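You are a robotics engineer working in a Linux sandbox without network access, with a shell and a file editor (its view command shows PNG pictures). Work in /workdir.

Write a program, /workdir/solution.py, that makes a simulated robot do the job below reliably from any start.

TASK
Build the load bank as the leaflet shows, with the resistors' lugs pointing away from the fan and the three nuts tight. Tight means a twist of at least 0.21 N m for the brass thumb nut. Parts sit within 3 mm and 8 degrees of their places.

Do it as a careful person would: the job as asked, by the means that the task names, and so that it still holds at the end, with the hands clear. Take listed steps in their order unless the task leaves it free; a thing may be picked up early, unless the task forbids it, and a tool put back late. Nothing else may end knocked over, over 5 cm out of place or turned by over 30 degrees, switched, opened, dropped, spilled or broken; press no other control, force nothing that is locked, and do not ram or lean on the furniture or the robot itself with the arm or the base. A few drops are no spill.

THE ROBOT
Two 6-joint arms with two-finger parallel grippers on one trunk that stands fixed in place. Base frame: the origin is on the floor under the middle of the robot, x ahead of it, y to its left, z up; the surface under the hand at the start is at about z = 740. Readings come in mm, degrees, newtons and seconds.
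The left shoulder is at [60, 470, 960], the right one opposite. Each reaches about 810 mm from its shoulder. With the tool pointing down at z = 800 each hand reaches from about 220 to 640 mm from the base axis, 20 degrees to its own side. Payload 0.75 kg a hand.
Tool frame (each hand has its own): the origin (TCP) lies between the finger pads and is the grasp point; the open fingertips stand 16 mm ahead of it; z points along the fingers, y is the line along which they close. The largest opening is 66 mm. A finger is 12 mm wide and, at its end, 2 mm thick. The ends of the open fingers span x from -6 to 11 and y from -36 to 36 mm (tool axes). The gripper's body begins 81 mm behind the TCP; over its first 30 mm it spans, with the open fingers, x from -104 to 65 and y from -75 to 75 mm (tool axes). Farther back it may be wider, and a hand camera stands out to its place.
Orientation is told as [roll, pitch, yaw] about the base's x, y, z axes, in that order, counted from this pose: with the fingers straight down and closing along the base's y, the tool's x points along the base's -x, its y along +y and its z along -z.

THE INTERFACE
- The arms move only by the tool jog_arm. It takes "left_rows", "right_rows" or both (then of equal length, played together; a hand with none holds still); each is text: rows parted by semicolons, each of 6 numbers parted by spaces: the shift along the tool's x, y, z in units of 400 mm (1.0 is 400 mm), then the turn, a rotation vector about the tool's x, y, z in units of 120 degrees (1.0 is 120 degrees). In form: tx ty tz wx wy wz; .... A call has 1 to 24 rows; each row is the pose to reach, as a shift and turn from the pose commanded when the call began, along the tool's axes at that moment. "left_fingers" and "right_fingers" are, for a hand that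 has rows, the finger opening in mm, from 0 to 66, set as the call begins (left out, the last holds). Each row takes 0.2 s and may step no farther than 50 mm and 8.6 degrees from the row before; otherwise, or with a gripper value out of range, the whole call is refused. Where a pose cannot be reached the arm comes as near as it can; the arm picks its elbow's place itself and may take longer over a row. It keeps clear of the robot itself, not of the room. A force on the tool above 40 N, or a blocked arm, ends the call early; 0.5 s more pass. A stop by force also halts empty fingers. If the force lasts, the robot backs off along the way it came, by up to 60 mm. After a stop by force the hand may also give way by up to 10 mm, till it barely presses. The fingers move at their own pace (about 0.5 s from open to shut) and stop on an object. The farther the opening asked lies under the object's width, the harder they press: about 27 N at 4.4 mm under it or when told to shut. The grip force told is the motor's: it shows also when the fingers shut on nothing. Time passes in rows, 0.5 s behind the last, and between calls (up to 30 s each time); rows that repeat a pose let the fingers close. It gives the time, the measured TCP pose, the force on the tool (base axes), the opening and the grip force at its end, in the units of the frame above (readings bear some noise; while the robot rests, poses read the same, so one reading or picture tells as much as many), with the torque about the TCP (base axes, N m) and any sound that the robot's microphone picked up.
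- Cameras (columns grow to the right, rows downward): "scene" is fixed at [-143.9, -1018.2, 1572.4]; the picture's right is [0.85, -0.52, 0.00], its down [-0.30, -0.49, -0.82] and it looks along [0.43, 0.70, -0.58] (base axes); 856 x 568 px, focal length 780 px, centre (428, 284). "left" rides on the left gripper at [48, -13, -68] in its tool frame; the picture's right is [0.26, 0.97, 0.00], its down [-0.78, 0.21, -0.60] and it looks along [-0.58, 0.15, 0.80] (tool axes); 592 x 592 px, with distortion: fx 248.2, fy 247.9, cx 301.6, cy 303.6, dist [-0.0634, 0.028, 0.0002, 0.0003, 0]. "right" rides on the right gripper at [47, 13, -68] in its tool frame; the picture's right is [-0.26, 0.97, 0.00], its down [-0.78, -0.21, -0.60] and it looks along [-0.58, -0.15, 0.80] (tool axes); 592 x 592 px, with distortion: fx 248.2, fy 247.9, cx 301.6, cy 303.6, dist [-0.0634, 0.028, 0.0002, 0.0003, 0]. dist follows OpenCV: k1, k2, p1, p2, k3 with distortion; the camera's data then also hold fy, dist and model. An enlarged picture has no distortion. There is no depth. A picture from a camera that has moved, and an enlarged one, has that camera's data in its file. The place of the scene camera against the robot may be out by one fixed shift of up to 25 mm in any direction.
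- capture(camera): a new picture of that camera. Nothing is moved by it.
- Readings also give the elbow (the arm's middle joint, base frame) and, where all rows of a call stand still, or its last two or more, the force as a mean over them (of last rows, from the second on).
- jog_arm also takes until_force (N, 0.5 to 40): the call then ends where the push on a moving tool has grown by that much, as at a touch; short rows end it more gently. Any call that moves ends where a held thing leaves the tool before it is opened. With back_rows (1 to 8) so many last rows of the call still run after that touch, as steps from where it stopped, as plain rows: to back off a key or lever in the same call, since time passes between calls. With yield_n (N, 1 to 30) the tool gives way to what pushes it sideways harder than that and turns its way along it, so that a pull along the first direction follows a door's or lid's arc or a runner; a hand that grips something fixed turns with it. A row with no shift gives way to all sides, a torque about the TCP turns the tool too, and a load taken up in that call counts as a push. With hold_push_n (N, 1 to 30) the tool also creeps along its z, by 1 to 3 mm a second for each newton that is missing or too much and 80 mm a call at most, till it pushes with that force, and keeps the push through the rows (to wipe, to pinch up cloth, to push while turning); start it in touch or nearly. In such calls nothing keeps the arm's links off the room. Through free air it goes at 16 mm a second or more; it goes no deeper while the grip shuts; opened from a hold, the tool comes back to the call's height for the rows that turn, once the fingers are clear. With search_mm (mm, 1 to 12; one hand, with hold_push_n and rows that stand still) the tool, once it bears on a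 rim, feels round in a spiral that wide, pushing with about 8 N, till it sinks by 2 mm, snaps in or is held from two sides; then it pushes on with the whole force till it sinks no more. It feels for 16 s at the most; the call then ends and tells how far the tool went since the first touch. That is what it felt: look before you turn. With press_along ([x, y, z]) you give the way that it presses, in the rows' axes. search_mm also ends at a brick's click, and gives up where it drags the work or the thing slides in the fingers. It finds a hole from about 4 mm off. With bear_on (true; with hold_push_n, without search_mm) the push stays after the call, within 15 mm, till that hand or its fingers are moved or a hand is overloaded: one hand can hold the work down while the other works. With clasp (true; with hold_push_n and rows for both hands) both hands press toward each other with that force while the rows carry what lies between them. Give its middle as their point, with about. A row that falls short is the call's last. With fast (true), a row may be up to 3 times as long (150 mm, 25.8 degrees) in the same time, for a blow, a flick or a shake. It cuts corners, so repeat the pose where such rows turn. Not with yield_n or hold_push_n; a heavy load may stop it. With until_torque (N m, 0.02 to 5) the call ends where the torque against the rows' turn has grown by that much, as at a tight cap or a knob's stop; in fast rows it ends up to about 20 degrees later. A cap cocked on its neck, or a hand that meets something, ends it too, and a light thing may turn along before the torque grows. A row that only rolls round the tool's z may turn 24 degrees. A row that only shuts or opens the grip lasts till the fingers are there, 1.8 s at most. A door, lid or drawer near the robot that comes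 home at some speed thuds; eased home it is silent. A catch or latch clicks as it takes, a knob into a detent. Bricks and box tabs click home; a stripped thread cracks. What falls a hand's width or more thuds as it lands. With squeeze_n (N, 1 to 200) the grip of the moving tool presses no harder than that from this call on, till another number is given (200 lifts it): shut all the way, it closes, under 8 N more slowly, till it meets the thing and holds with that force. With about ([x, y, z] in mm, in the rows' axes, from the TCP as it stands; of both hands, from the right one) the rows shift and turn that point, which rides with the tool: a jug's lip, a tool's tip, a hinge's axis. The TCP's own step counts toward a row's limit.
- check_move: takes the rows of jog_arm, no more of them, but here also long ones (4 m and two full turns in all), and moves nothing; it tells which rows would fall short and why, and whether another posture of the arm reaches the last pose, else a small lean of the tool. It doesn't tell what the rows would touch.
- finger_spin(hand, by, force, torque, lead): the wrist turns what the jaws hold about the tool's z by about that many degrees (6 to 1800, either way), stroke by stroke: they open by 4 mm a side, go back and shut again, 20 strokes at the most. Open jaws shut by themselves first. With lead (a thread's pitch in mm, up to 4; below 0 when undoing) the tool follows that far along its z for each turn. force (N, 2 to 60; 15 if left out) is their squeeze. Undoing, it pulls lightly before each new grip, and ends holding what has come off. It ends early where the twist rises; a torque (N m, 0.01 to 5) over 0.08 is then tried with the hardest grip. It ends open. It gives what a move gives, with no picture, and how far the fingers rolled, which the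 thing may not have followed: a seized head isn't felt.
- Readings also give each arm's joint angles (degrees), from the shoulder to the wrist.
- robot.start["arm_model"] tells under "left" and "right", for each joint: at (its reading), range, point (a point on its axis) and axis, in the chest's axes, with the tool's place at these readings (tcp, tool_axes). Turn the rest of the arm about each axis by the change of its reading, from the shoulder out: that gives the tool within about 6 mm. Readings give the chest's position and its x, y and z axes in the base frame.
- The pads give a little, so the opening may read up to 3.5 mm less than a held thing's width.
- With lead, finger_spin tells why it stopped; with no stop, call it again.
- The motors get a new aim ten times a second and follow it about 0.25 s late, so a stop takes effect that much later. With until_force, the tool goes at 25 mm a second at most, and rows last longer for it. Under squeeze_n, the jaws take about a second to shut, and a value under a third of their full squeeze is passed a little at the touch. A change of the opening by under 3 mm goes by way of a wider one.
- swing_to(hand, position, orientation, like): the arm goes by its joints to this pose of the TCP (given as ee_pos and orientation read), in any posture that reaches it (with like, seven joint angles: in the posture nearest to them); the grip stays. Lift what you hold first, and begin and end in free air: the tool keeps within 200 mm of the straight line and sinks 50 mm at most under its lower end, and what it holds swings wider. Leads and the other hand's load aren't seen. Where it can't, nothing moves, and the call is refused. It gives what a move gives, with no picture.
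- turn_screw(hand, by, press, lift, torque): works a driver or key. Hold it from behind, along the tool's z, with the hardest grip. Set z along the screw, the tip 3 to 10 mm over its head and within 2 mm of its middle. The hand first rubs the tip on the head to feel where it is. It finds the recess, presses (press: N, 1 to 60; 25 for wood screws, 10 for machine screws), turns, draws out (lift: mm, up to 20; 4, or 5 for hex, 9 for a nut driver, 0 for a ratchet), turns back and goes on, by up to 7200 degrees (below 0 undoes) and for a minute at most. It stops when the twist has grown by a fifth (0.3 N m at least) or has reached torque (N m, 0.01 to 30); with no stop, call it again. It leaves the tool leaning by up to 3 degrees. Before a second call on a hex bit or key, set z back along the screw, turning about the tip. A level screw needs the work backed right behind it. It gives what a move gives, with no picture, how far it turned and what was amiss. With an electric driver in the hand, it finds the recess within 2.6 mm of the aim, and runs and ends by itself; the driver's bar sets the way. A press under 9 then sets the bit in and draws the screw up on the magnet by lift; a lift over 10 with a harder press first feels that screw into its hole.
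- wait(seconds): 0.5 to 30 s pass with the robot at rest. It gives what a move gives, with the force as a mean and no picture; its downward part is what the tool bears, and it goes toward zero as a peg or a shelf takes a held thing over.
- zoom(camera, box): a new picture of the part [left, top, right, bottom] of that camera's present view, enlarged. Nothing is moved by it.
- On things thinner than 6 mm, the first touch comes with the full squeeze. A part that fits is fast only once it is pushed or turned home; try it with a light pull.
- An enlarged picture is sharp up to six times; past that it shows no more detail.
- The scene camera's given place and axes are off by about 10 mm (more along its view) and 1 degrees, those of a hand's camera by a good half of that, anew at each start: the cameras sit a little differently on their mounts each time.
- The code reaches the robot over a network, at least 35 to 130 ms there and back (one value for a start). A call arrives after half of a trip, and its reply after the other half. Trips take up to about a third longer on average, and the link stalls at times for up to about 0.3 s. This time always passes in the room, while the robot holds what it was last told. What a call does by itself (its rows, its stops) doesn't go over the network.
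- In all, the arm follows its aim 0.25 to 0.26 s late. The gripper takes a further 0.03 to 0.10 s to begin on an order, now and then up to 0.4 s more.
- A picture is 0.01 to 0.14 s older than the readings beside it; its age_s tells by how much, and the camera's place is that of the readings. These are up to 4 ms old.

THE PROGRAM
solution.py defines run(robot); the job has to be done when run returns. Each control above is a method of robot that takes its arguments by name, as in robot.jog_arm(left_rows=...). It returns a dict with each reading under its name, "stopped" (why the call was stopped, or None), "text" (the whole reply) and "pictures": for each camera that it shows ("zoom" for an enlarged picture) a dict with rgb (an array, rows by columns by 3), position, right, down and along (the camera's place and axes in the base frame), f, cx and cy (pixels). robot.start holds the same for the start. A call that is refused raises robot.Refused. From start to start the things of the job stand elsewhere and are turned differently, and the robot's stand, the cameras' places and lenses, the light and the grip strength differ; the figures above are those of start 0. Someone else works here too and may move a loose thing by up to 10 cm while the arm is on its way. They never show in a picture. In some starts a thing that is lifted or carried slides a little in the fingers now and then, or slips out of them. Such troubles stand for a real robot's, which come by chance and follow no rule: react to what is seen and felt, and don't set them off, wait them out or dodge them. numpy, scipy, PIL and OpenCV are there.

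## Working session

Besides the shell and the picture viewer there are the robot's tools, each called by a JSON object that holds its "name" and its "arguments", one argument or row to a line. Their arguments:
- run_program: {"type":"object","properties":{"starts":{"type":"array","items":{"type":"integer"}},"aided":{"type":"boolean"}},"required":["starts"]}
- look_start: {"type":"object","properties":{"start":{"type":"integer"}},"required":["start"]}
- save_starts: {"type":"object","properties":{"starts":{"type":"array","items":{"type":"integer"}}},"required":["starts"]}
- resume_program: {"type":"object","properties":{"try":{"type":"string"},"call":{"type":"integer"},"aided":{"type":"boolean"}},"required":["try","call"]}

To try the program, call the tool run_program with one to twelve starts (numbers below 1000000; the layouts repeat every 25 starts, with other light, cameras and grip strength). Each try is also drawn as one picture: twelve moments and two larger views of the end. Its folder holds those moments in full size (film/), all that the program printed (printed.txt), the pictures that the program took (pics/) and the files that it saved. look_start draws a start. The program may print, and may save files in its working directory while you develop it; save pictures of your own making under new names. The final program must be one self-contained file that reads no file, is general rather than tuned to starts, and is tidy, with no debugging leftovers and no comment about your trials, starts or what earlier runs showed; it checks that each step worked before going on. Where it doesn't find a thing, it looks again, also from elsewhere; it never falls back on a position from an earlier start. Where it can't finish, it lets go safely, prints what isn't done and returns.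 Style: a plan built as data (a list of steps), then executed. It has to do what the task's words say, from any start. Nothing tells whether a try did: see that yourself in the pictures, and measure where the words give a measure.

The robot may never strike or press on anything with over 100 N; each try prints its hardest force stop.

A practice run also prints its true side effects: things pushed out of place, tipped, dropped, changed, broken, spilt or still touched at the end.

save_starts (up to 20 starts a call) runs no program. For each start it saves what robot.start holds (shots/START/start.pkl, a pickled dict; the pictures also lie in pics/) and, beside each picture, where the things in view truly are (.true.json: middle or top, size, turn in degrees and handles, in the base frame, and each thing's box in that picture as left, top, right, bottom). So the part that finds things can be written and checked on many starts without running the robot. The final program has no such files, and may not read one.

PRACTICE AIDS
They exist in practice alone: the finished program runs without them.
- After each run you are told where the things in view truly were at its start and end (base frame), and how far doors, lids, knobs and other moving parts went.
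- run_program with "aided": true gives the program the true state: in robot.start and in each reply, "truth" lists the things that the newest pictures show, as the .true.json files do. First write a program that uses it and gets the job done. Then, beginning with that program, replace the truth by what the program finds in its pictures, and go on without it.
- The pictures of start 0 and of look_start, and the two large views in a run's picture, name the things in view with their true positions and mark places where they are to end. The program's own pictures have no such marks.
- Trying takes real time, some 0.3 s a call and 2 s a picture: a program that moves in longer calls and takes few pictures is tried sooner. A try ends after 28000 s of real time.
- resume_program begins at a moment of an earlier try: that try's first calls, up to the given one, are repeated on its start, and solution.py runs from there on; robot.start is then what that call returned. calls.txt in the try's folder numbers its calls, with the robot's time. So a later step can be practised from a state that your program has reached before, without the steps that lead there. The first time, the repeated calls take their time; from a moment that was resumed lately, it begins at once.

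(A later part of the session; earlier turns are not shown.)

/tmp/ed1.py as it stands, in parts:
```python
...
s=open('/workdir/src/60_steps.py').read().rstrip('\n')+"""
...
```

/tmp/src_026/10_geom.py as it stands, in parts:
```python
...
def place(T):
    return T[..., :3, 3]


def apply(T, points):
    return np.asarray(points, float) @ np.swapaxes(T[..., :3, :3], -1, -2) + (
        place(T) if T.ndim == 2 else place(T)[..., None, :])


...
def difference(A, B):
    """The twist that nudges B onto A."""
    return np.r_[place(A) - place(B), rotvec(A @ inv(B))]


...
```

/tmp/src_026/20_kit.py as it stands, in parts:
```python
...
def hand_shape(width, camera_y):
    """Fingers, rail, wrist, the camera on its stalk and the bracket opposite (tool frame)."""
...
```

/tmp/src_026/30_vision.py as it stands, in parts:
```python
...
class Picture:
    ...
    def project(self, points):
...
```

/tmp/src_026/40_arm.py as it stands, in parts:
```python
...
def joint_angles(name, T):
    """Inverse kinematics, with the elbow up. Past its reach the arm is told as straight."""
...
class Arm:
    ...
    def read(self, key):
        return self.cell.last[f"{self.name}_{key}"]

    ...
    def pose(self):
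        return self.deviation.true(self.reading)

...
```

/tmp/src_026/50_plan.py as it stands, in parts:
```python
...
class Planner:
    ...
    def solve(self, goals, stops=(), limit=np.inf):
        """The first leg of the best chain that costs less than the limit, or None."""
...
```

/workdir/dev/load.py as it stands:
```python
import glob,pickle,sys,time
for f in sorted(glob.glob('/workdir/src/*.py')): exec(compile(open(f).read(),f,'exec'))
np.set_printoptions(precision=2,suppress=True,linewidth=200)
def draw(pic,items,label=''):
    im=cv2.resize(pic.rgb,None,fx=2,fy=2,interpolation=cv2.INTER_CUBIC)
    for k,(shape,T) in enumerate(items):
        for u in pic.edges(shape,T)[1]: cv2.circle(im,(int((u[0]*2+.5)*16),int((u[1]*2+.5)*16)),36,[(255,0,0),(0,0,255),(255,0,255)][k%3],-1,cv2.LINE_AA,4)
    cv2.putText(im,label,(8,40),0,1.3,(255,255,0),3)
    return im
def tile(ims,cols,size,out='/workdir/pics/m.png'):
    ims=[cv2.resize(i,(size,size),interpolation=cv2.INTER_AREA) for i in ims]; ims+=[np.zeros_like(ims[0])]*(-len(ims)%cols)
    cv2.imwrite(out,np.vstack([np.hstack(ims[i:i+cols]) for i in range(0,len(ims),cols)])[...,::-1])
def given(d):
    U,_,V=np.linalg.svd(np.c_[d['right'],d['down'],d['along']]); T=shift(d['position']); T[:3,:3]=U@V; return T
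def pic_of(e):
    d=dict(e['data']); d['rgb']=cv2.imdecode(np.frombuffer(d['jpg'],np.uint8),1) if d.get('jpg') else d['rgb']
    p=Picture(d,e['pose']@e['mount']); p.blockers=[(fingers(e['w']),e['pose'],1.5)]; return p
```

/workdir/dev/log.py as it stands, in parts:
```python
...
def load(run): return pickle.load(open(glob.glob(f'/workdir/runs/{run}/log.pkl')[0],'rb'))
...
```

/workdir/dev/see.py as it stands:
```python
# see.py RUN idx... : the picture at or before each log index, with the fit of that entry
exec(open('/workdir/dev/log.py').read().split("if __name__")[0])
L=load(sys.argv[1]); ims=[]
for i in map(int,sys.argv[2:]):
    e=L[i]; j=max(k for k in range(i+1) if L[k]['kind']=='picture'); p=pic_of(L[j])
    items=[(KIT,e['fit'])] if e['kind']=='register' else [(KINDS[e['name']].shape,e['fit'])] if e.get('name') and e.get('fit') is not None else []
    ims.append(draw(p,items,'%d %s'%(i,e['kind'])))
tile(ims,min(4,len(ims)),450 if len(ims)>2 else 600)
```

```bash
cd /workdir; rm -rf runs/026_*/pics
python3 dev/log.py 026_start13 "leg,sight,spot,shut,at grasp,hold" 713 800 | cut -c1-130 | head -30;  python3 dev/log.py 026_start18 "leg,sight,spot,shut,at grasp,hold" 851 920 | cut -c1-130 | head -24; python3 dev/log.py 026_start21 "leg,sight,spot,shut,at grasp,hold" 1465 1530 | cut -c1-130 | head -24
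```

```text
## tie bar over the rods
874 714 l sight q0.98 -0.5 1.0 -0.7 -0.0 0.2 -0.4
## nut tight on the left rod
877 714 r leg nut c0.7 [-211. -331.   -7.][14. 22.] seat
885 721 r sight q0.80 1.8 4.0 2.3 -0.5 0.8 -0.1
887 721 r spot [-204.  -322.5] bush [-210. -327.   10.] tilt 180
897 727 r sight q0.70 4.0 -4.9 -17.3 0.4 -6.7 -0.5
909 735 l sight q0.82 0.4 -0.3 0.8 -0.1 0.1 0.0
911 735 l spot [-179.  285.]
917 739 l spot [-176.5  290. ] nut [-179.  283.    0.] tilt 0
925 748 r sight q0.62 -1.8 -16.7 -20.1 0.7 -3.5 0.9
927 748 r spot [-206.5 -302.5] nut [-209. -328.   -7.] tilt 9
928 748 r leg nut c0.7 [-209. -328.   -7.][14. 22.] seat
934 753 r sight q0.78 -0.3 0.8 1.5 -1.0 2.2 -0.2
936 753 r spot [-204. -325.] bush [-210. -327.   10.] tilt 180
946 760 r sight q0.78 3.7 -4.7 -18.7 0.1 -7.6 -0.0
952 763 r sight q0.54 5.1 5.2 -16.8 -1.8 -2.2 -3.9
960 768 l sight q0.86 -0.0 -0.1 0.9 -0.3 -0.1 0.0
962 768 l spot [-179.  285.]
968 772 l spot [-176.5  290. ] nut [-179.  283.    0.] tilt 0
976 781 r spot [-206.5 -302.5] nut [-209. -328.   -6.] tilt 9
978 781 r spot [-219.   -5.]
979 781 r leg nut c0.7 [-209. -328.   -6.][14. 22.] seat
985 787 r sight q0.79 -0.4 0.6 1.2 -0.3 1.9 -0.1
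987 787 r spot [-204. -325.]
993 790 r spot [-184.  -167.5]
995 790 r spot [ -39.  -402.5]
## tie bar over the rods
1059 851 l sight q0.99 1.0 -0.6 -0.9 -0.2 -0.5 -0.1
## nut tight on the left rod
1062 851 l leg nut c0.7 [-202.   77.   -0.][20. 30.] seat
1068 865 l spot [-201.5  165. ]
1070 865 l spot [-196.5  107.5]
1072 865 l spot [-204.  195.]
1074 865 l spot [-199.   137.5]
1080 872 l sight q0.88 0.8 -0.6 1.3 -0.2 1.5 -0.5
1089 880 l at grasp 0.7 0.6 8.3 0.1 -0.1 0.1 F[-1.  1.  3.]
1090 882 l shut w0.0 f26.2
1092 885 l leg nut c0.7 [-201.   77.    1.][19. 30.] seat
1098 893 l sight q0.80 -9.1 -2.8 -6.8 -0.2 37.5 -0.9
1100 893 l spot [-211.5   75. ]
1102 893 l spot [-229.    0.]
1104 893 l spot [-229.   35.]
1106 893 l spot [-229.   -37.5]
1112 899 l spot [-219. -185.] nut [-217. -186.   -8.] tilt 0
1114 899 l spot [-211.5   75. ]
1120 906 l spot [-209.    72.5]
1126 911 l spot [-206.5   80. ] nut [-210.   74.   -7.] tilt 9
1128 911 l spot [-229.   -92.5]
1129 911 l leg nut c0.4 [-210.   74.   -7.][ 6. 15.] seat
1135 916 l sight q0.80 -0.8 -0.0 -0.7 1.0 3.7 0.3
## nut tight on the right rod
1632 1465 r leg nut c0.2 [-211. -253.   -5.][0. 0.] seat
1638 1473 r sight q0.77 -0.0 1.0 -0.8 1.9 0.2 -0.1
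1640 1473 r spot [-206.5 -250. ] bush [-210. -252.   10.] tilt 180
1650 1479 r sight q0.56 3.8 -5.7 -19.1 -0.4 -4.3 -0.0
1652 1479 r spot [-196.5 -252.5]
1662 1485 r spot [-204. -250.] nut [-211. -253.   -5.] tilt 0
1663 1485 r leg nut c0.2 [-211. -253.   -5.][0. 0.] seat
1669 1488 r sight q0.73 0.2 0.9 -1.3 2.0 0.1 -0.1
1671 1488 r spot [-206.5 -250. ] bush [-211. -252.   10.] tilt 180
1681 1494 r sight q0.58 4.2 -6.5 -19.6 -0.7 -4.4 -0.2
1683 1494 r spot [-196.5 -252.5]
1693 1500 r spot [-204. -250.]
1705 1509 l spot [-229.   70.]
1713 1516 r spot [-209.  -252.5] nut [-209. -254.   -7.] tilt 10
1714 1516 r leg nut c0.3 [-209. -254.   -7.][2. 8.] seat
1720 1521 r sight q0.81 -0.8 2.2 0.0 0.7 3.5 0.2
1722 1521 r spot [-206.5 -250. ] bush [-210. -252.   10.] tilt 180
1732 1526 r sight q0.77 4.1 -6.0 -21.5 0.3 -7.8 0.1
1734 1526 r spot [-196.5 -252.5]
```

```bash
cd /workdir && cat src/35_survey.py
```

```text
# ======================================================================================
# Finding things: colours in plan views tell where to look closely.
# ======================================================================================

def step_up(x, low, high):
    return np.clip((x - low) / (high - low), 0, 1)


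def plan_grid(xs, ys, z, pitch):
    x, y = np.meshgrid(np.arange(*xs, pitch), np.arange(*ys, pitch), indexing="ij")
    return np.stack([x, y, np.full(x.shape, float(z))], -1)


def visible(picture, points):
    return picture.shows(points.reshape(-1, 3), 1).reshape(points.shape[:-1])


def log_colours(picture, points):
    return np.log(sample(picture.rgb, picture.project(points)) + 4.0)


def board_colour(picture, points):
    """The logarithm of the commonest pale green that the picture shows at the points."""
    colours = log_colours(picture, points[visible(picture, points)])
    red, green, blue = colours.T
    colours = colours[(red - blue < 0.24) & (2 * green - red - blue > 0.11) & (green > 4.2)]
    return np.median(colours, 0) if len(colours) > 200 else None


def find_kit(picture):
    """The kit's rough pose: a pale green board, with a hole in it where the base stands."""
    pitch = 5.0
    grid = plan_grid((0, 1000), (-900, 900), 752, pitch)
    colour = board_colour(picture, grid)
    if colour is None:
        return None
    board = 1 - step_up(np.ptp(log_colours(picture, grid) - colour, axis=-1), 0.09, 0.18)
    evidence = ((board - 0.5) * visible(picture, grid)).astype(np.float32)
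    best = -np.inf, None
    patch = plan_grid((-300, 301), (-480, 481), 0, pitch)
    for yaw in range(-24, 25, 3):
        local = apply(turn(Z, -yaw), patch)
        local[..., 2] = 0
        edge = BOARD.hulls[0].distance(local + (0, 0, -4))
        plate = (np.abs(local[..., 0]) < 65) & (np.abs(local[..., 1]) < 105)
        kernel = np.where(plate, -2, np.where(edge < 0, 1, np.where(edge < 40, -2, 0)))
        scores = cv2.filter2D(evidence, -1, kernel.astype(np.float32), borderType=cv2.BORDER_CONSTANT)
        index = np.unravel_index(np.argmax(scores), scores.shape)
        if scores[index] > best[0]:
            best = scores[index], shift(grid[index] - 4 * Z) @ turn(Z, yaw)
    return best[1] if best[0] > 1500 else None


def floor_height(points):
    """Height of the table, board, plate or bar rest that lies under each point."""
    height = np.full(points.shape[:-1], TABLE)
    for hull in [BOARD.hulls[0], BASE.hulls[0], *PEGS.hulls[-2:]]:
        inside = np.all((points[..., :2] > hull.low[:2]) & (points[..., :2] < hull.high[:2]), -1)
        height[inside] = hull.high[2]
    return height


def grounded(shape, T, eye):
    """The pose moved along the line of sight until the shape rests on what is under it."""
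    for _ in range(3):
        points = apply(T, shape.points)
        ray = apply(T, shape.middle) - eye
        T = shift(ray * (floor_height(points) - points[:, 2]).max() / ray[2]) @ T
    return T


def spun(pose, yaws):
    return list(turn(Z, np.array(yaws, float)) @ pose)


def ways_to_lie(kind, spot):
    """The turns in which a part may lie at a spot: (shape to look for, turns, slack in tilt)."""
    if kind.name == "tie bar":
        return [(BAR, spun(UPRIGHT, range(0, 180, 6)), 1.5)]
    if kind.name == "fan":
        return [(FAN, spun(kind.rests[0], range(0, 180, 10)), 1.5), (FAN, spun(kind.rests[1], range(0, 90, 10)), 2)]
    if kind.name == "resistor":
        return [(TUBE, [UPRIGHT], 1.5), (TUBE, spun(kind.rests[1], range(0, 180, 10)), 4)]
    ways = [(kind.shape, [rest], 1.5) for rest in kind.rests[:2]]
    ways.append((kind.shape, spun(kind.rests[2], range(0, 360, 20)), 12))
    for hull in BOARD.hulls[0], BASE.hulls[0]:
        sides = hull.planes[np.abs(hull.planes[:, 2]) < 0.5]
        beyond = sides[:, :3] @ spot + sides[:, 3]
        if abs(beyond.max()) < 26:
            hinge = np.cross(Z, sides[np.argmax(beyond), :3])
            ways += [(kind.shape, [turn(Z, yaw) @ turn(hinge, tilt) @ rest for tilt in (16, 27, 39, 52)
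                                   for yaw in (0, -25, 25)], 10) for rest in kind.rests[:2]]
    return ways


class PlanView:
    """A picture laid out on the bench: where it shows neither bare ground nor a known thing."""

    PITCH, CORNER = 2.5, np.array([-229.0, -520.0])

    def __init__(self, picture, board):
        self.picture, self.board = picture, board
        self.grid = plan_grid((self.CORNER[0], 250), (self.CORNER[1], 521), 0, self.PITCH)
        self.seen = visible(picture, self.grid) & (angle_between(picture.eye - self.grid, Z) < 56)
        self.seen &= ~self.shadow(RODS_ALONE, UPRIGHT, 1)
        colours = log_colours(picture, self.grid)
        plate, board = (self.shadow(hull.corners) for hull in (BASE.hulls[0], BOARD.hulls[0]))
        pegs = self.shadow(PEGS, UPRIGHT, 1)
        self.odd = np.ones(plate.shape, np.float32)
        for ground, tolerance in ((~board, 0.15), (board & ~plate, 0.055), (plate, 0.12)):
            near = cv2.dilate(ground.astype(np.uint8), np.ones((5, 5))) > 0
            if (ground & self.seen).sum() < 150:
                self.seen &= ~near
                continue
            off = colours - np.median(colours[ground & self.seen], 0)
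            light = off.mean(-1)
            odd = np.max([step_up(np.ptp(off, axis=-1), tolerance, 2 * tolerance),
                          step_up(-light, 0.55, 0.8), step_up(light, 0.3, 0.5)], 0)
            self.odd[near] = np.minimum(self.odd, odd)[near]
            self.seen &= ~(pegs & near & (light < -0.2) & (off[..., 0] - off[..., 1] < 0.6))
        leaflet = self.grid[..., 0] > 178
        self.odd[leaflet] *= 0.7
        self.fresh = cv2.morphologyEx(self.odd * (self.seen & ~leaflet), cv2.MORPH_OPEN, np.ones((4, 4)))

    def shadow(self, shape, T=None, grow=0):
        """The cells that a shape in a pose hides, or the hull of some points."""
        mask, eye = np.zeros(self.grid.shape[:2], np.uint8), self.picture.eye
        for points in [shape] if T is None else [apply(T, hull.corners) for hull in shape.hulls]:
            ground = eye[:2] + (points - eye)[:, :2] * eye[2] / np.maximum(eye[2] - points[:, 2:], 5)
            cells = ((ground - self.CORNER) / self.PITCH).round().astype(np.int32)[:, ::-1]
            cv2.fillConvexPoly(mask, cv2.convexHull(cells), 1)
        return cv2.dilate(mask, np.ones((2 * grow + 1,) * 2)) > 0

    def presence(self, thing):
        """How plainly something stands where the thing's top should be; None if out of view."""
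        corners = thing.corners
        if thing.shape is RESISTOR and thing.pose[2, 2] > 0.9:
            corners = corners[corners[:, 2] > corners[:, 2].max() - 4]
        top = self.shadow(corners)
        seen = top & self.seen & (self.grid[..., 0] < 178)
        return self.odd[seen].mean() if seen.sum() > max(60, 0.6 * top.sum()) else None

    def cover(self, thing):
        self.seen &= ~self.shadow(thing.shape, thing.pose, 2)

    def index(self, spot):
        return tuple(((spot[:2] - self.CORNER) / self.PITCH).round().astype(int))

    def next_spot(self, centre, radius):
        """The middle of the plainest patch within a radius that is not yet accounted for."""
        patches = cv2.GaussianBlur(self.fresh * self.seen, (0, 0), 8 / self.PITCH)
        patches[norm(self.grid[..., :2] - centre[:2], axis=-1) > radius] = 0
        index = np.unravel_index(np.argmax(patches), patches.shape)
        if patches[index] < 0.33:
            return None
        self.fresh[norm(self.grid - self.grid[index], axis=-1) < 20] = 0
        return self.grid[index]

    def lay(self, shape, T, spot):
        """Slides a turned shape about over a spot. Gives the mean evidence under it where that
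        is best (below nought for bare ground), and its pose there."""
        eye, evidence = self.picture.eye, np.pad((1.6 * self.odd - 0.6) * self.seen, 100)
        T, score = shift(spot - apply(T, shape.middle)) @ T, -1
        for _ in range(1 + (shape.radius > 25)):
            T = grounded(shape, T, eye)
            cells = np.argwhere(self.shadow(apply(T, shape.corners)))
            if len(cells) < 20:
                return -1, T
            cells = cells[np.linspace(0, len(cells) - 1, min(len(cells), 170)).astype(int)]
            steps = np.clip(self.index(spot) - cells, -99, 99)
            under = cells + steps[:, None] + 100
            scores = evidence[under[..., 0], under[..., 1]].mean(1)
            score, step = scores.max(), steps[np.argmax(scores)]
            T = shift(*step * self.PITCH * (1 - apply(T, shape.middle)[2] / eye[2]), 0) @ T
        return score, grounded(shape, T, eye)

    def guesses(self, kind, spot):
        """For each way in which a kind of part fits the patch at a spot: shape, poses, slack."""
        found, eye = [], self.picture.eye
        for shape, turns, slack in ways_to_lie(kind, spot):
            laid = sorted((self.lay(shape, T, spot) for T in turns), key=lambda option: -option[0])
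            poses = [T for score, T in laid[:8 if shape.radius > 25 else 18] if score > 0.4 - 0.2 * (shape is BUSH)]
            if shape is TUBE and len(turns) == 1:  # a standing tube mirrors the board; its end shows
                poses += [grounded(shape, shift(spot + (eye - spot) * z / eye[2] - z * Z), eye) for z in (90, 60, 30)]
            if poses:
                found.append((shape, poses, slack))
        return found


def fit_resting(picture, shape, guesses, slack, reach):
    """The best fit of a shape that rests on the ground near one of the guessed poses."""
    prior = information(8, 8, 1.5 + slack / 12, slack, slack, 12)
    best = Fit(guesses[0])
    for _, T in scan(picture, shape, guesses, reach, reach / 12)[:3]:
        T = grounded(shape, T, picture.eye)
        best = max(best, fit_shape([(picture, shape)], T, T, prior, (4,) + FINE), key=lambda fit: fit.quality)
    return best


def right_way_up(picture, kind, fit, doubt=0):
    """The fit of a part; a bush or nut is turned over if that fits better by more than a doubt."""
    if kind.name not in ("bush", "nut"):
        return fit
    middle = FLANGE / 2 if kind.name == "bush" else (HUB + NUT_HEIGHT) / 2
    same, other = (fit_shape([(picture, kind.shape)], T, T, information(2, 2, 3, 4, 4, 4))
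                   for T in (fit.pose, fit.pose @ about(middle * Z, turn(X, 180))))
    return other if other.merit > same.merit + doubt else fit


def looks_like(kind, picture, T, board):
    """Whether the colours inside a fitted outline, against the board's, suit the kind."""
    points = apply(T, 0.8 * kind.shape.points + 0.2 * kind.shape.middle)
    seen = picture.shows(points)
    if seen.mean() < 0.55:
        return False
    colours = log_colours(picture, points[seen]) - board
    warmth, light = colours[:, 0] - colours[:, 2], np.median(colours.mean(1))
    return {"tie bar": np.median(colours[:, 0] - colours[:, 1]) > 0.7,
            "fan": light < -0.15 and np.percentile(warmth, 85) < 0.35,
            "bush": light > -0.3 and np.percentile(warmth, 70) < 0.32,
            "nut": np.percentile(warmth, 85) > (0.7 if light < 0.1 else 0.33)
            and np.median(colours[:, 0] - colours[:, 1]) < 0.85}.get(kind.name, True)


def identify(view, picture, spot):
    """The part that a close picture shows at a spot of the plan view, or None."""
    for names in ("tie bar", "resistor", "fan"), ("bush", "nut"):
        found = []
        for kind in (KINDS[name] for name in names):
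            for shape, poses, slack in view.guesses(kind, spot):
                fit = fit_resting(picture, shape, poses, slack, 18 if shape.radius > 25 else 12)
                if fit.quality > kind.plain and fit.count > 45 and looks_like(kind, picture, fit.pose, view.board):
                    found.append((fit.quality - kind.plain - 0.05 * (slack > 3), kind, fit))
        if found:
            _, kind, fit = max(found, key=lambda option: option[0])
            pose = right_way_up(picture, kind, fit).pose
            if kind.name == "resistor" and pose[2, 2] < 0.5 and np.dot(pose[:2, 2], spot[:2]) < 0:
                pose = pose @ about(kind.shape.middle * Z, turn(X, 180))  # it most likely toppled outward
            return Thing(kind, levelled(kind, grounded(kind.shape, pose, picture.eye)))
    return None


def levelled(kind, T):
    """The pose, set straight about the part's middle if it is nearly one of its rests."""
    for rest in kind.rests:
        if angle_between(T[2, :3], rest[2, :3]) < 6:
            return about(apply(T, kind.shape.middle), swing(T[:3, :3] @ rest[2, :3], Z)) @ T
    return T


def find_lugs(picture, T):
    """A tube's pose turned about its axis to where the lugs and their brass screws show, and by
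    how much that is plainer than any other turn (two for each lug that is beyond doubt)."""
    yaws, eye = np.arange(0, 360, 4.0), apply(inv(T), picture.eye)
    colours = np.log(cv2.GaussianBlur(picture.rgb, (0, 0), 0.35 * picture.scale(place(T))) + 6.0)
    yellow = (colours[..., :2].min(-1) - colours[..., 2]).astype(np.float32)
    near, far = (apply(picture.pose, points) - picture.eye for points in (
        np.r_[ring_points(1.4, 0, 8), ring_points(0.6, 0, 4)], ring_points(5, 0, 16)))
    scores = np.zeros(len(yaws))
    for z in LUG_Z:
        screws = apply(turn(Z, yaws), [(SCREW_X, side * 1.7, z) for side in (-1, 1)])
        screws = screws[np.arange(len(yaws)), np.argmin(norm(screws - eye, axis=2), 1)]
        seen = picture.shows(apply(T, screws)) & ~TUBE.hides(screws, eye, 2)
        inner, outer = (np.percentile(sample(yellow, picture.project(apply(T, screws)[:, None] + ring)), 75, 1)
                        for ring in (near, far))
        scores += seen * (2.5 * step_up(np.minimum(inner - outer, inner - 0.2), 0.05, 0.45) - 1)
    fits = []
    for _ in range(3):
        k = np.argmax(scores)
        U = T @ turn(Z, yaws[k])
        M = both(U).T
        fit = fit_shape([(picture, LUGS)], U, U, M.T @ information(0.3, 0.3, 0.5, 0.1, 0.1, 6) @ M)
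        yaw = heading((inv(T) @ fit.pose)[:3, 0])
        fits.append((scores[k] + 1.5 * (fit.quality - 0.45) * step_up(fit.count, 0, 12), T @ turn(Z, yaw)))
        scores[np.abs(wrap(yaws - yaws[k])) < 26] = -9
    (first, best), (second, _), _ = sorted(fits, key=lambda option: -option[0])
    return best, first - max(second, 0)


def tube_redness(picture, T):
    """Red against green on the side of a tube that faces the camera, and how squarely it does."""
    eye = apply(inv(T), picture.eye) - (0, 0, TUBE_HEIGHT / 2)
    turns = turn(Z, heading(eye) + np.linspace(-35, 35, 8))
    points = apply(T @ turns, [(16, 0, z) for z in range(20, 71, 5)]).reshape(-1, 3)
    seen = picture.shows(points)
    if seen.mean() < 0.5:
        return 0.0, 0.0
    colours = log_colours(picture, points[seen])
    return np.median(colours[:, 0] - colours[:, 1]), norm(unit(eye)[:2])
```

```bash
cd /workdir && python3 dev/see.py 026_start13 885 934 927 979 >/dev/null 2>&1; cp pics/m.png pics/m1.png; python3 dev/see.py 026_start21 1638 1669 1713 1720; cp pics/m.png pics/m2.png; python3 dev/see.py 026_start18 1080 1098 1126 1135; python3 - <<'EOF'
import cv2,numpy as np
a=[cv2.imread('/workdir/pics/%s.png'%n) for n in('m1','m2','m')]
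print([x.shape for x in a]); cv2.imwrite('/workdir/pics/m.png',np.vstack([x for x in a if x.shape==a[-1].shape]))
EOF
```

```text
[(450, 1800, 3), (450, 1800, 3), (450, 1800, 3)]
```

View /workdir/pics/m.png

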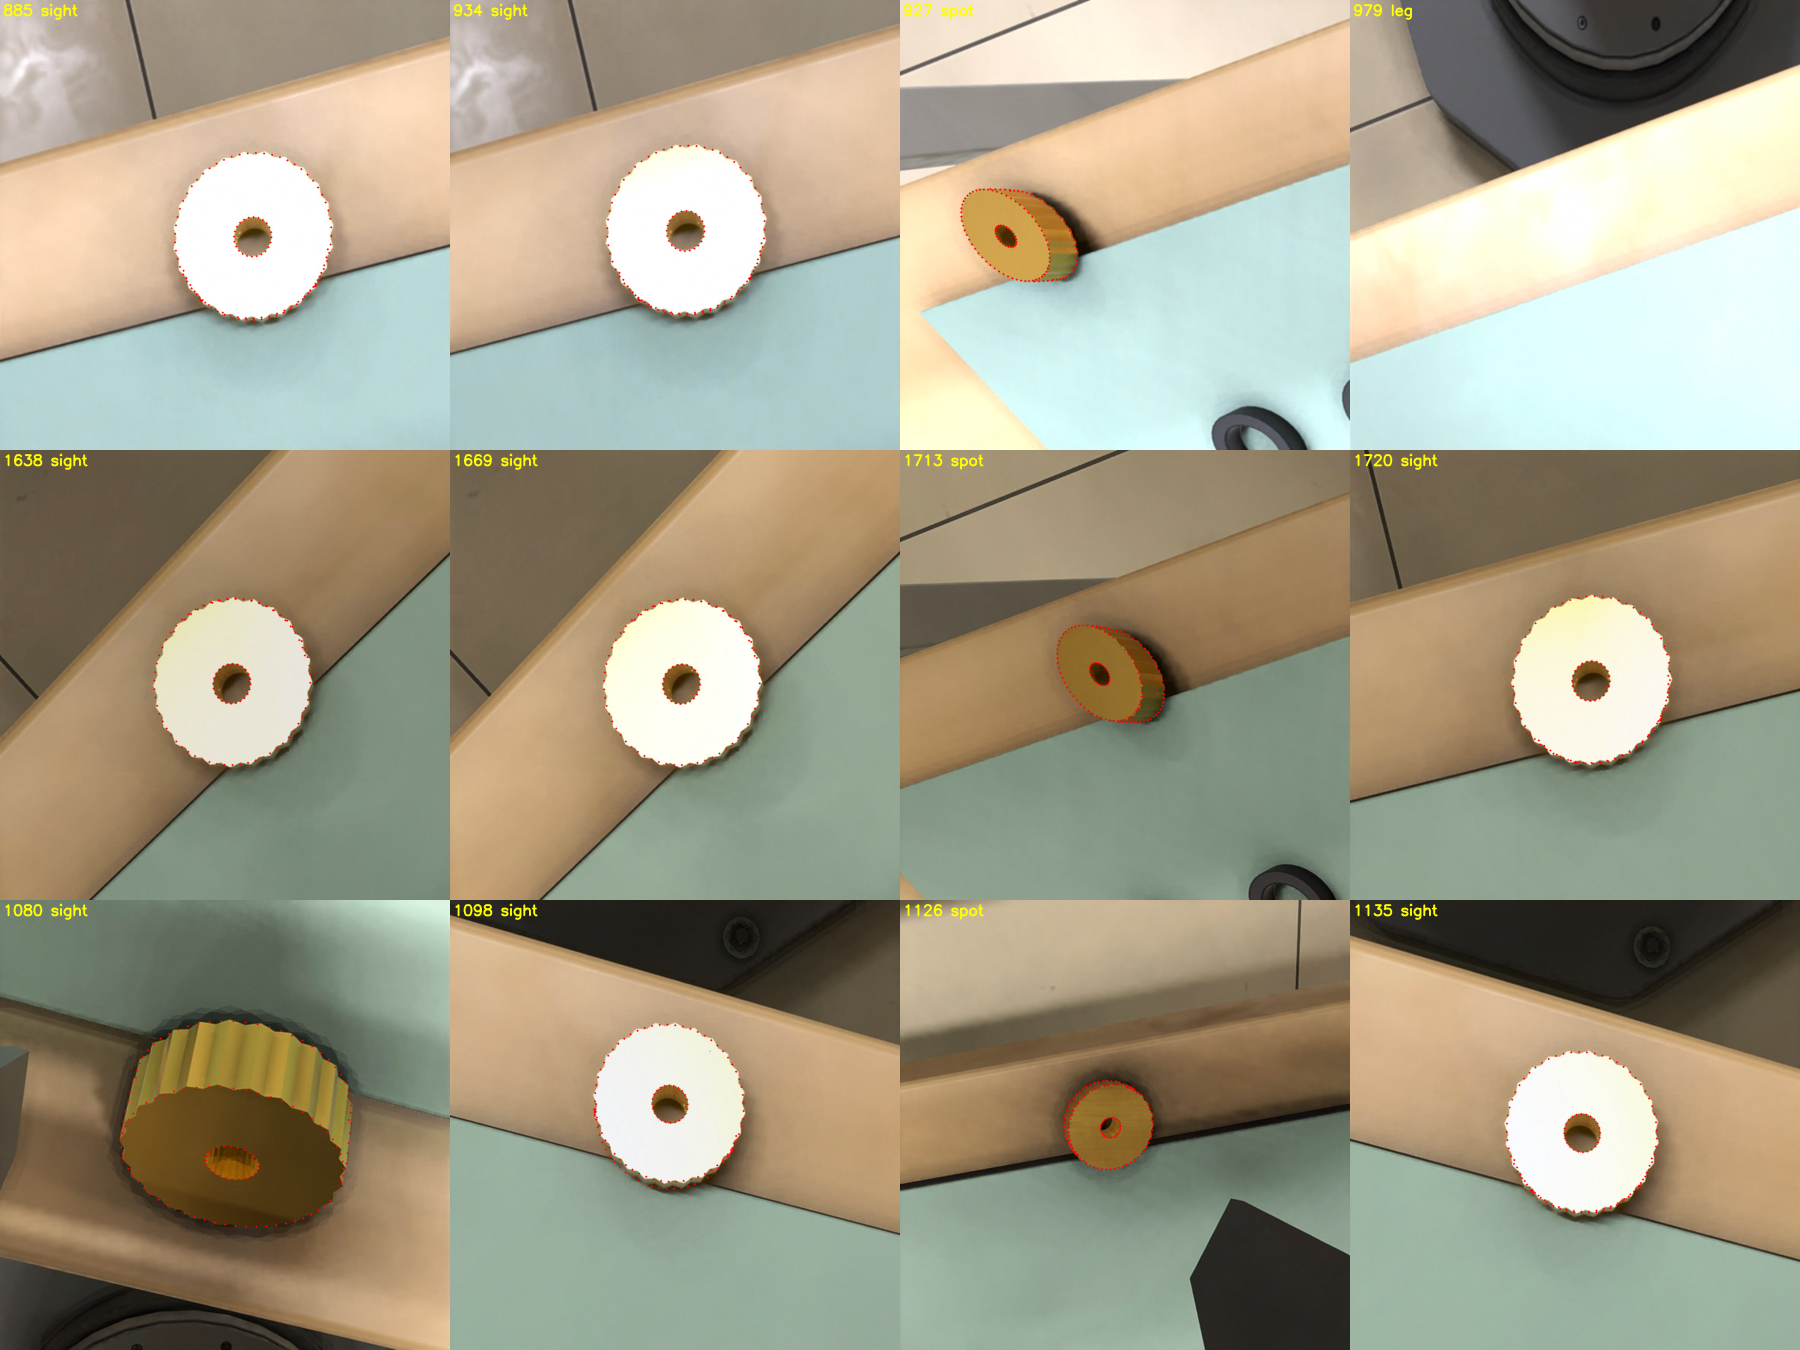

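```bash
cd /workdir && cat > dev/f6.py <<'EOF'
exec(open('/workdir/dev/log.py').read().split("if __name__")[0])
L=load(sys.argv[1])
for i in range(int(sys.argv[2]),int(sys.argv[3])):
    e=L[i]
    if e['kind']=='event': print(i,e['what']); continue
    if e['kind'] in('follow','trim','at grasp','shut','leg'):
        R=e['reading']; C=e['command'] if e['command'] is not None else R
        print(i,e['kind'],e['h'][0],place(R).round(),'z',R[:3,2].round(2),'x',R[:3,0].round(2),'cmd-read',difference(C,R).round(1),'q',joint_angles(e['h'],R).round(),'F',np.round(e['F']))
EOF
python3 dev/f6.py 026_start18 1076 1091; python3 dev/log.py 026_start19 "leg,event" 650 700
```

```text
1076 follow l [305.  83. 811.] z [ 0.37  0.01 -0.93] x [ 0.93 -0.01  0.37] cmd-read [ 0.6 -1.6  3.  -0.3 -0.1 -0.6] q [-66.  29. 102.  30.  45.  94.] F [ 2. -4.  5.]
1081 follow l [305.  82. 791.] z [ 0.35  0.01 -0.94] x [ 0.94 -0.03  0.35] cmd-read [ 4.5 -4.1  5.2 -0.9 -0.1  0.1] q [-66.  32. 102.  28.  42.  95.] F [-5. 10.  4.]
1082 trim l [306.  83. 791.] z [ 0.35  0.01 -0.94] x [ 0.94 -0.03  0.35] cmd-read [ 3.3 -5.1 12.4 -1.4 -1.   0.1] q [-66.  32. 102.  29.  42.  95.] F [-0.  2. -2.]
1083 follow l [307.  83. 778.] z [ 0.35  0.01 -0.94] x [ 0.94 -0.03  0.35] cmd-read [ 3.3 -5.8 -3.5 -1.2 -0.4 -0.1] q [-65.  33. 102.  29.  41.  94.] F [-2.  4.  4.]
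1084 trim l [307.  83. 778.] z [ 0.35  0.01 -0.94] x [ 0.94 -0.03  0.35] cmd-read [ 1.1 -4.1 -5.9 -0.9 -0.2 -0.2] q [-65.  33. 102.  29.  41.  94.] F [-4.  3.  4.]
1085 trim l [307.  83. 778.] z [ 0.35  0.01 -0.94] x [ 0.94 -0.03  0.35] cmd-read [ 1.2 -4.  -6.2 -0.9 -0.2 -0.2] q [-65.  33. 102.  29.  41.  94.] F [-3.  5.  4.]
1086 trim l [307.  83. 778.] z [ 0.35  0.01 -0.94] x [ 0.94 -0.03  0.35] cmd-read [ 1.1 -3.8 -6.7 -0.8 -0.1 -0.1] q [-65.  33. 102.  29.  41.  94.] F [-1.  1.  4.]
1087 trim l [307.  83. 777.] z [ 0.35  0.01 -0.94] x [ 0.94 -0.03  0.35] cmd-read [ 0.6 -4.  -7.3 -0.9 -0.2 -0. ] q [-65.  33. 102.  29.  41.  94.] F [-2.  1.  4.]
1088 trim l [307.  83. 777.] z [ 0.35  0.01 -0.94] x [ 0.94 -0.03  0.35] cmd-read [ 0.7 -4.  -7.7 -0.9 -0.1 -0. ] q [-65.  34. 102.  29.  41.  94.] F [-1.  1.  3.]
1089 at grasp l [307.  83. 777.] z [ 0.35  0.01 -0.94] x [ 0.94 -0.03  0.35] cmd-read [ 0.7 -4.  -7.7 -0.9 -0.1 -0. ] q [-65.  34. 102.  29.  41.  94.] F [-1.  1.  3.]
1090 shut l [308.  82. 778.] z [ 0.35  0.   -0.94] x [ 0.94 -0.03  0.35] cmd-read [-0.3 -3.3 -8.5 -0.5  0.   0.1] q [-65.  33. 102.  29.  40.  94.] F [-1.  1.  4.]
## nut tight on the left rod
819 653 l leg nut c1.0 [-215. -139.   -8.][30. 30.] seat
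831 671 - event what=stopped (left hand): the arm was blocked (hand on the robot's body); the commanded pose is now the measured one|
833 674 l leg nut c1.1 [-214. -139.   -7.][31. 30.] seat
```

View /workdir/runs/026_start23/film.png

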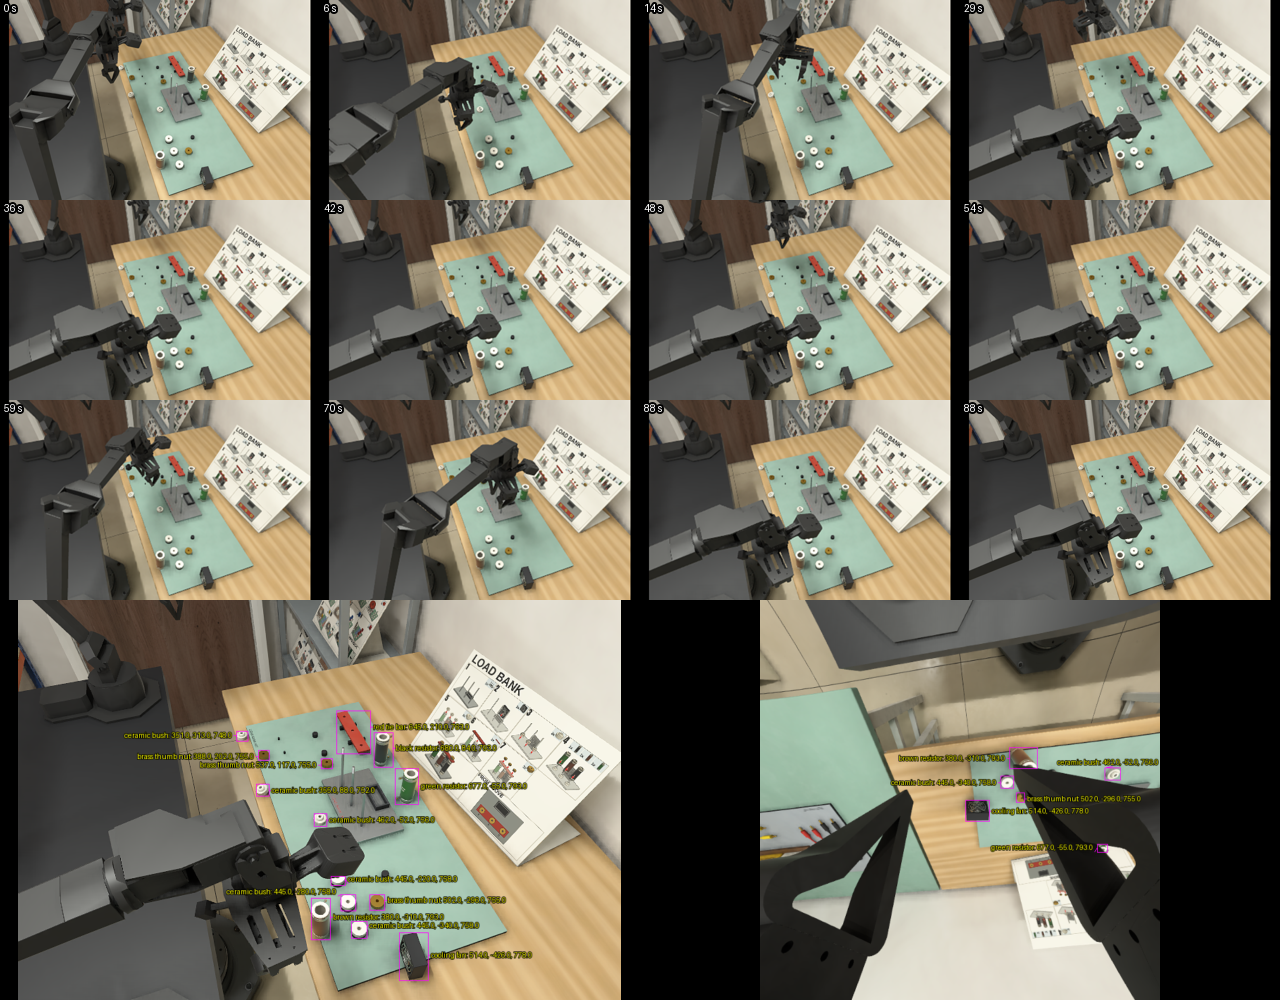

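```bash
cd /workdir && python3 dev/f6.py 026_start19 822 832; cat > dev/f7.py <<'EOF'
exec(open('/workdir/dev/log.py').read().split("if __name__")[0])
import json
d=json.load(open('/workdir/start0/pics/000_scene.json')); d['rgb']=cv2.imread('/workdir/start0/pics/000_scene.png')[...,::-1]; print({k:v for k,v in d.items() if k!='rgb'})
L=load('026_start19'); ims=[]
pics=[e for e in L if e['kind']=='picture' and e['data'].get('dist') is not None]
pics.sort(key=lambda e:(e['frame']@e['pose']@e['mount'])[0,3])
for e in pics[:2]+pics[6:30:6]:
    p=pic_of(e); p.pose=e['frame']@p.pose; im=p.rgb.copy(); print(p.eye)
    for (x,z),c in zip(((160,900),(160,860),(200,900)),((255,0,0),(0,255,0),(0,0,255))):
        P=np.array([(x,y,z) for y in range(-600,601,20)],float)
        for u,ok in zip(p.project(P),(P-p.eye)@p.pose[:3,2]>30):
            if ok: cv2.circle(im,tuple(u.astype(int)),2,c,-1)
    ims.append(im)
tile(ims,3,592)
EOF
python3 dev/f7.py
```

```text
825 follow l [ 306. -112.  799.] z [ 0.41 -0.21 -0.89] x [ 0.79 -0.41  0.46] cmd-read [ 2.4 -2.1  5.3 -0.8 -0.6  0.4] q [-73.  56.  54.  24.  53. 122.] F [ 0. -2.  4.]
830 follow l [ 306. -111.  795.] z [ 0.41 -0.21 -0.89] x [ 0.79 -0.4   0.46] cmd-read [ -0.4  -3.8 -12.6  -0.8  -1.9  -0.1] q [-73.  56.  54.  25.  53. 122.] F [-0.  2.  5.]
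831 stopped (left hand): the arm was blocked (hand on the robot's body); the commanded pose is now the measured one|
{'position': [-143.9, -1018.2, 1572.4], 'right': [0.8532, -0.5216, 0.0], 'down': [-0.301, -0.4924, -0.8167], 'along': [0.426, 0.6968, -0.5771], 'f': 780.3, 'cx': 428.0, 'cy': 284.0, 'age_s': 0.076}
[233.24 -35.62 952.66]
[246.93 -97.43 842.7 ]
[ 308.92   57.62 1061.21]
[ 366.1  -135.71  856.51]
[ 379.74 -150.83 1128.82]
[404.37  -0.85 967.5 ]
```

View /workdir/pics/m.png

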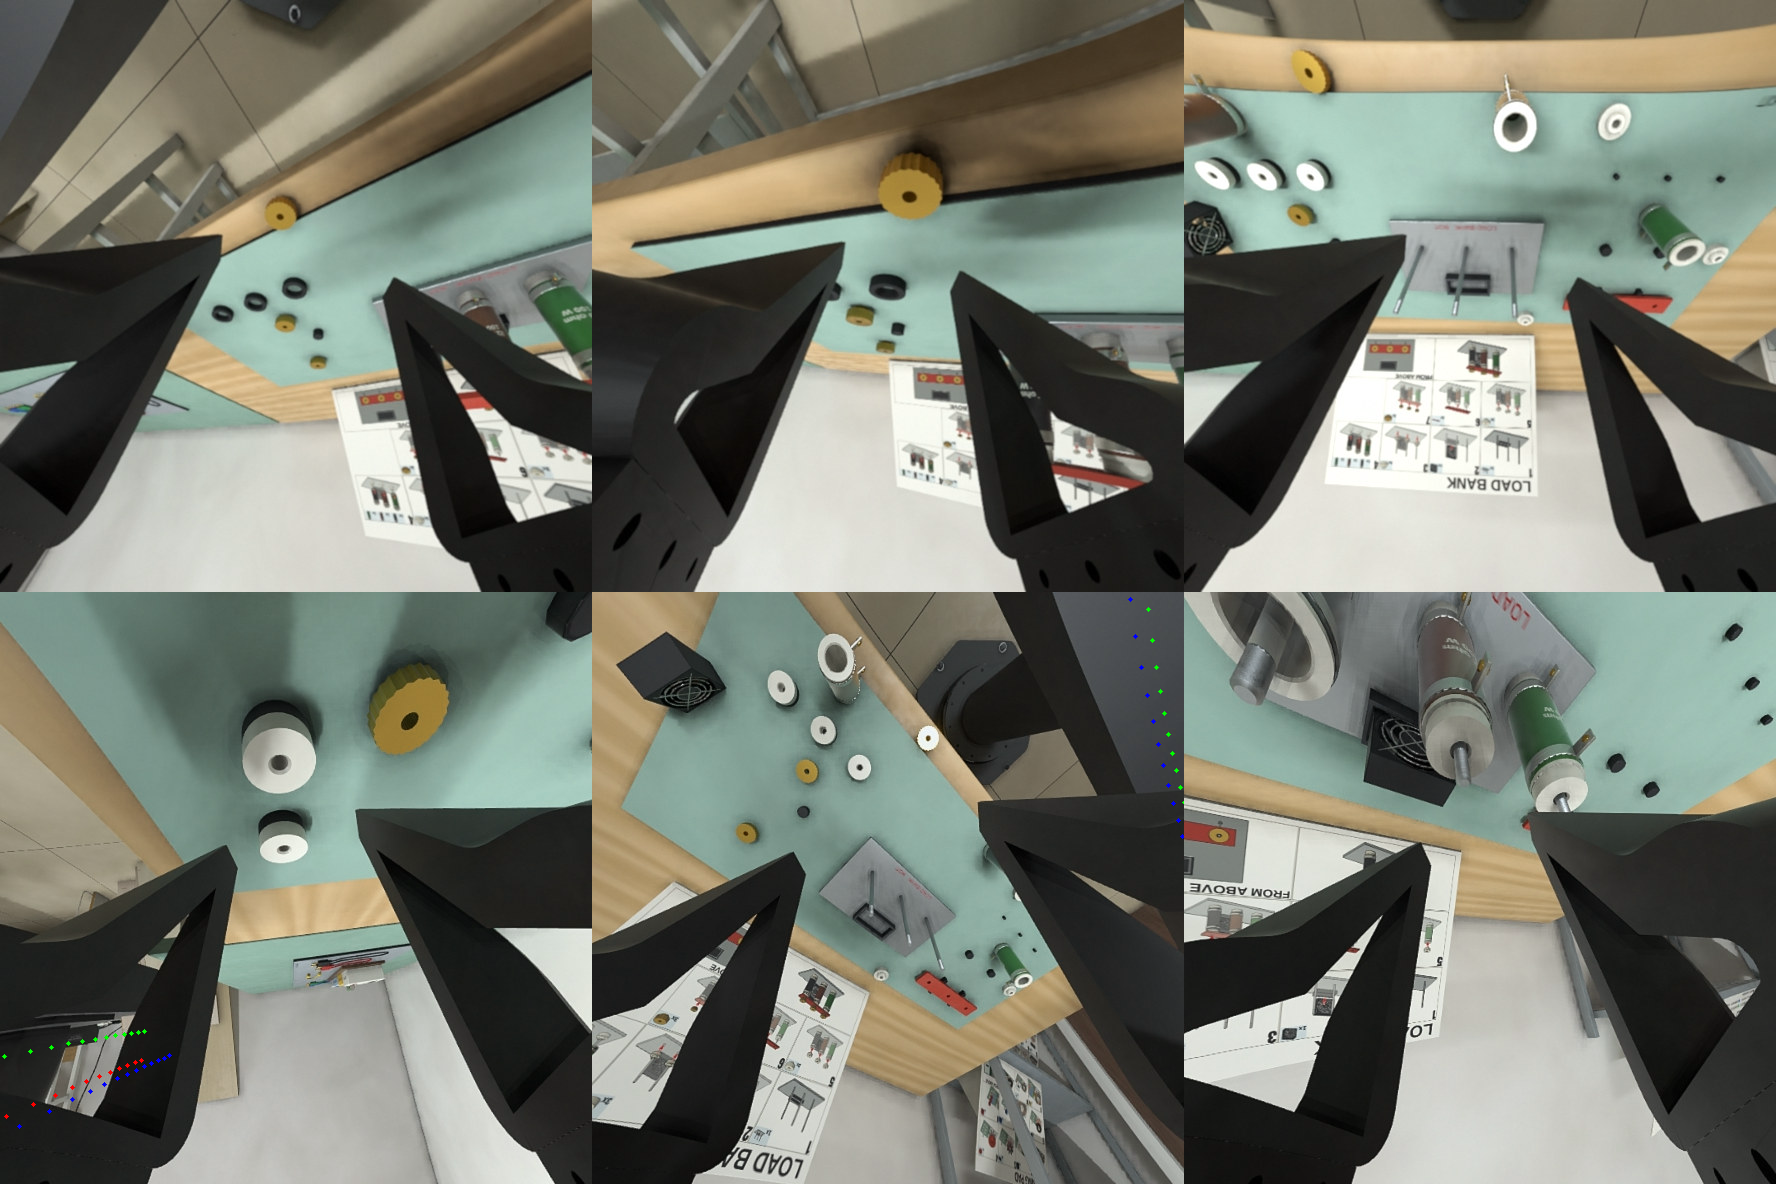

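```bash
cd /workdir && cat >> dev/f7.py <<'EOF'
def ray(e,u):
    p=pic_of(e); p.pose=e['frame']@p.pose; K=np.array([[p.focal[0],0,p.centre[0]],[0,p.focal[1],p.centre[1]],[0,0,1]])
    n=cv2.undistortPoints(np.array([[u]],float),K,np.array(p.distortion))[0,0]; return p.eye,p.pose[:3,:3]@np.r_[n,1]
for name,A,B in (('bottom',[(165,0),(0,225)],[(389,0),(506,208)]),('top',[(85,0),(0,92)],[(438,0),(548,203)])):
    for a in A:
        for b in B:
            (p,r),(q,s)=ray(pics[0],a),ray(pics[18],b); t=np.linalg.solve(np.c_[r[[0,2]],-s[[0,2]]],(q-p)[[0,2]]); print(name,p+t[0]*r)
for run,i in (('026_start18',1089),('026_start18',1082),('026_start19',830),('026_start19',825)):
    e=load(run)[i]; P=apply(e['frame']@e['pose'],hand_shape(44,-14).corners); P=P[np.argsort(P[:,0])][:4]; print(run,i,P.round().tolist())
EOF
python3 dev/f7.py | tail -12; python3 -c "
import pickle;d=pickle.load(open('/workdir/shots/0/start.pkl','rb'));print([k for k in d]);print({k:v for k,v in d['arm_model'].items() if k not in('left','right')})"
```

```text
bottom [ 185.75 -118.3   727.4 ]
bottom [204.03 -86.46 814.14]
bottom [ 196.73 -395.23  750.12]
bottom [ 210.29 -261.69  825.33]
top [ 185.53 -122.09  797.78]
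top [213.74 -70.96 889.36]
top [ 167.28 -227.06  766.68]
top [ 207.7  -109.74  880.66]
026_start18 1089 [[162.0, 112.0, 883.0], [162.0, 58.0, 882.0], [180.0, 112.0, 828.0], [181.0, 58.0, 827.0]]
026_start18 1082 [[160.0, 111.0, 895.0], [160.0, 57.0, 895.0], [179.0, 112.0, 840.0], [179.0, 58.0, 840.0]]
026_start19 830 [[157.0, -59.0, 876.0], [175.0, -79.0, 979.0], [182.0, -74.0, 826.0], [183.0, -12.0, 876.0]]
026_start19 825 [[156.0, -59.0, 881.0], [175.0, -79.0, 983.0], [182.0, -73.0, 830.0], [183.0, -12.0, 881.0]]
['stopped', 'text', 'clock', 'left_ee_pos', 'left_orientation', 'left_force', 'left_wrist_torque', 'left_width', 'left_gripper_force', 'left_joint angles', 'left_elbow', 'right_ee_pos', 'right_orientation', 'right_force', 'right_wrist_torque', 'right_width', 'right_gripper_force', 'right_joint angles', 'right_elbow', 'chest position', 'chest axes', 'pictures', 'arm_model']
{}
```

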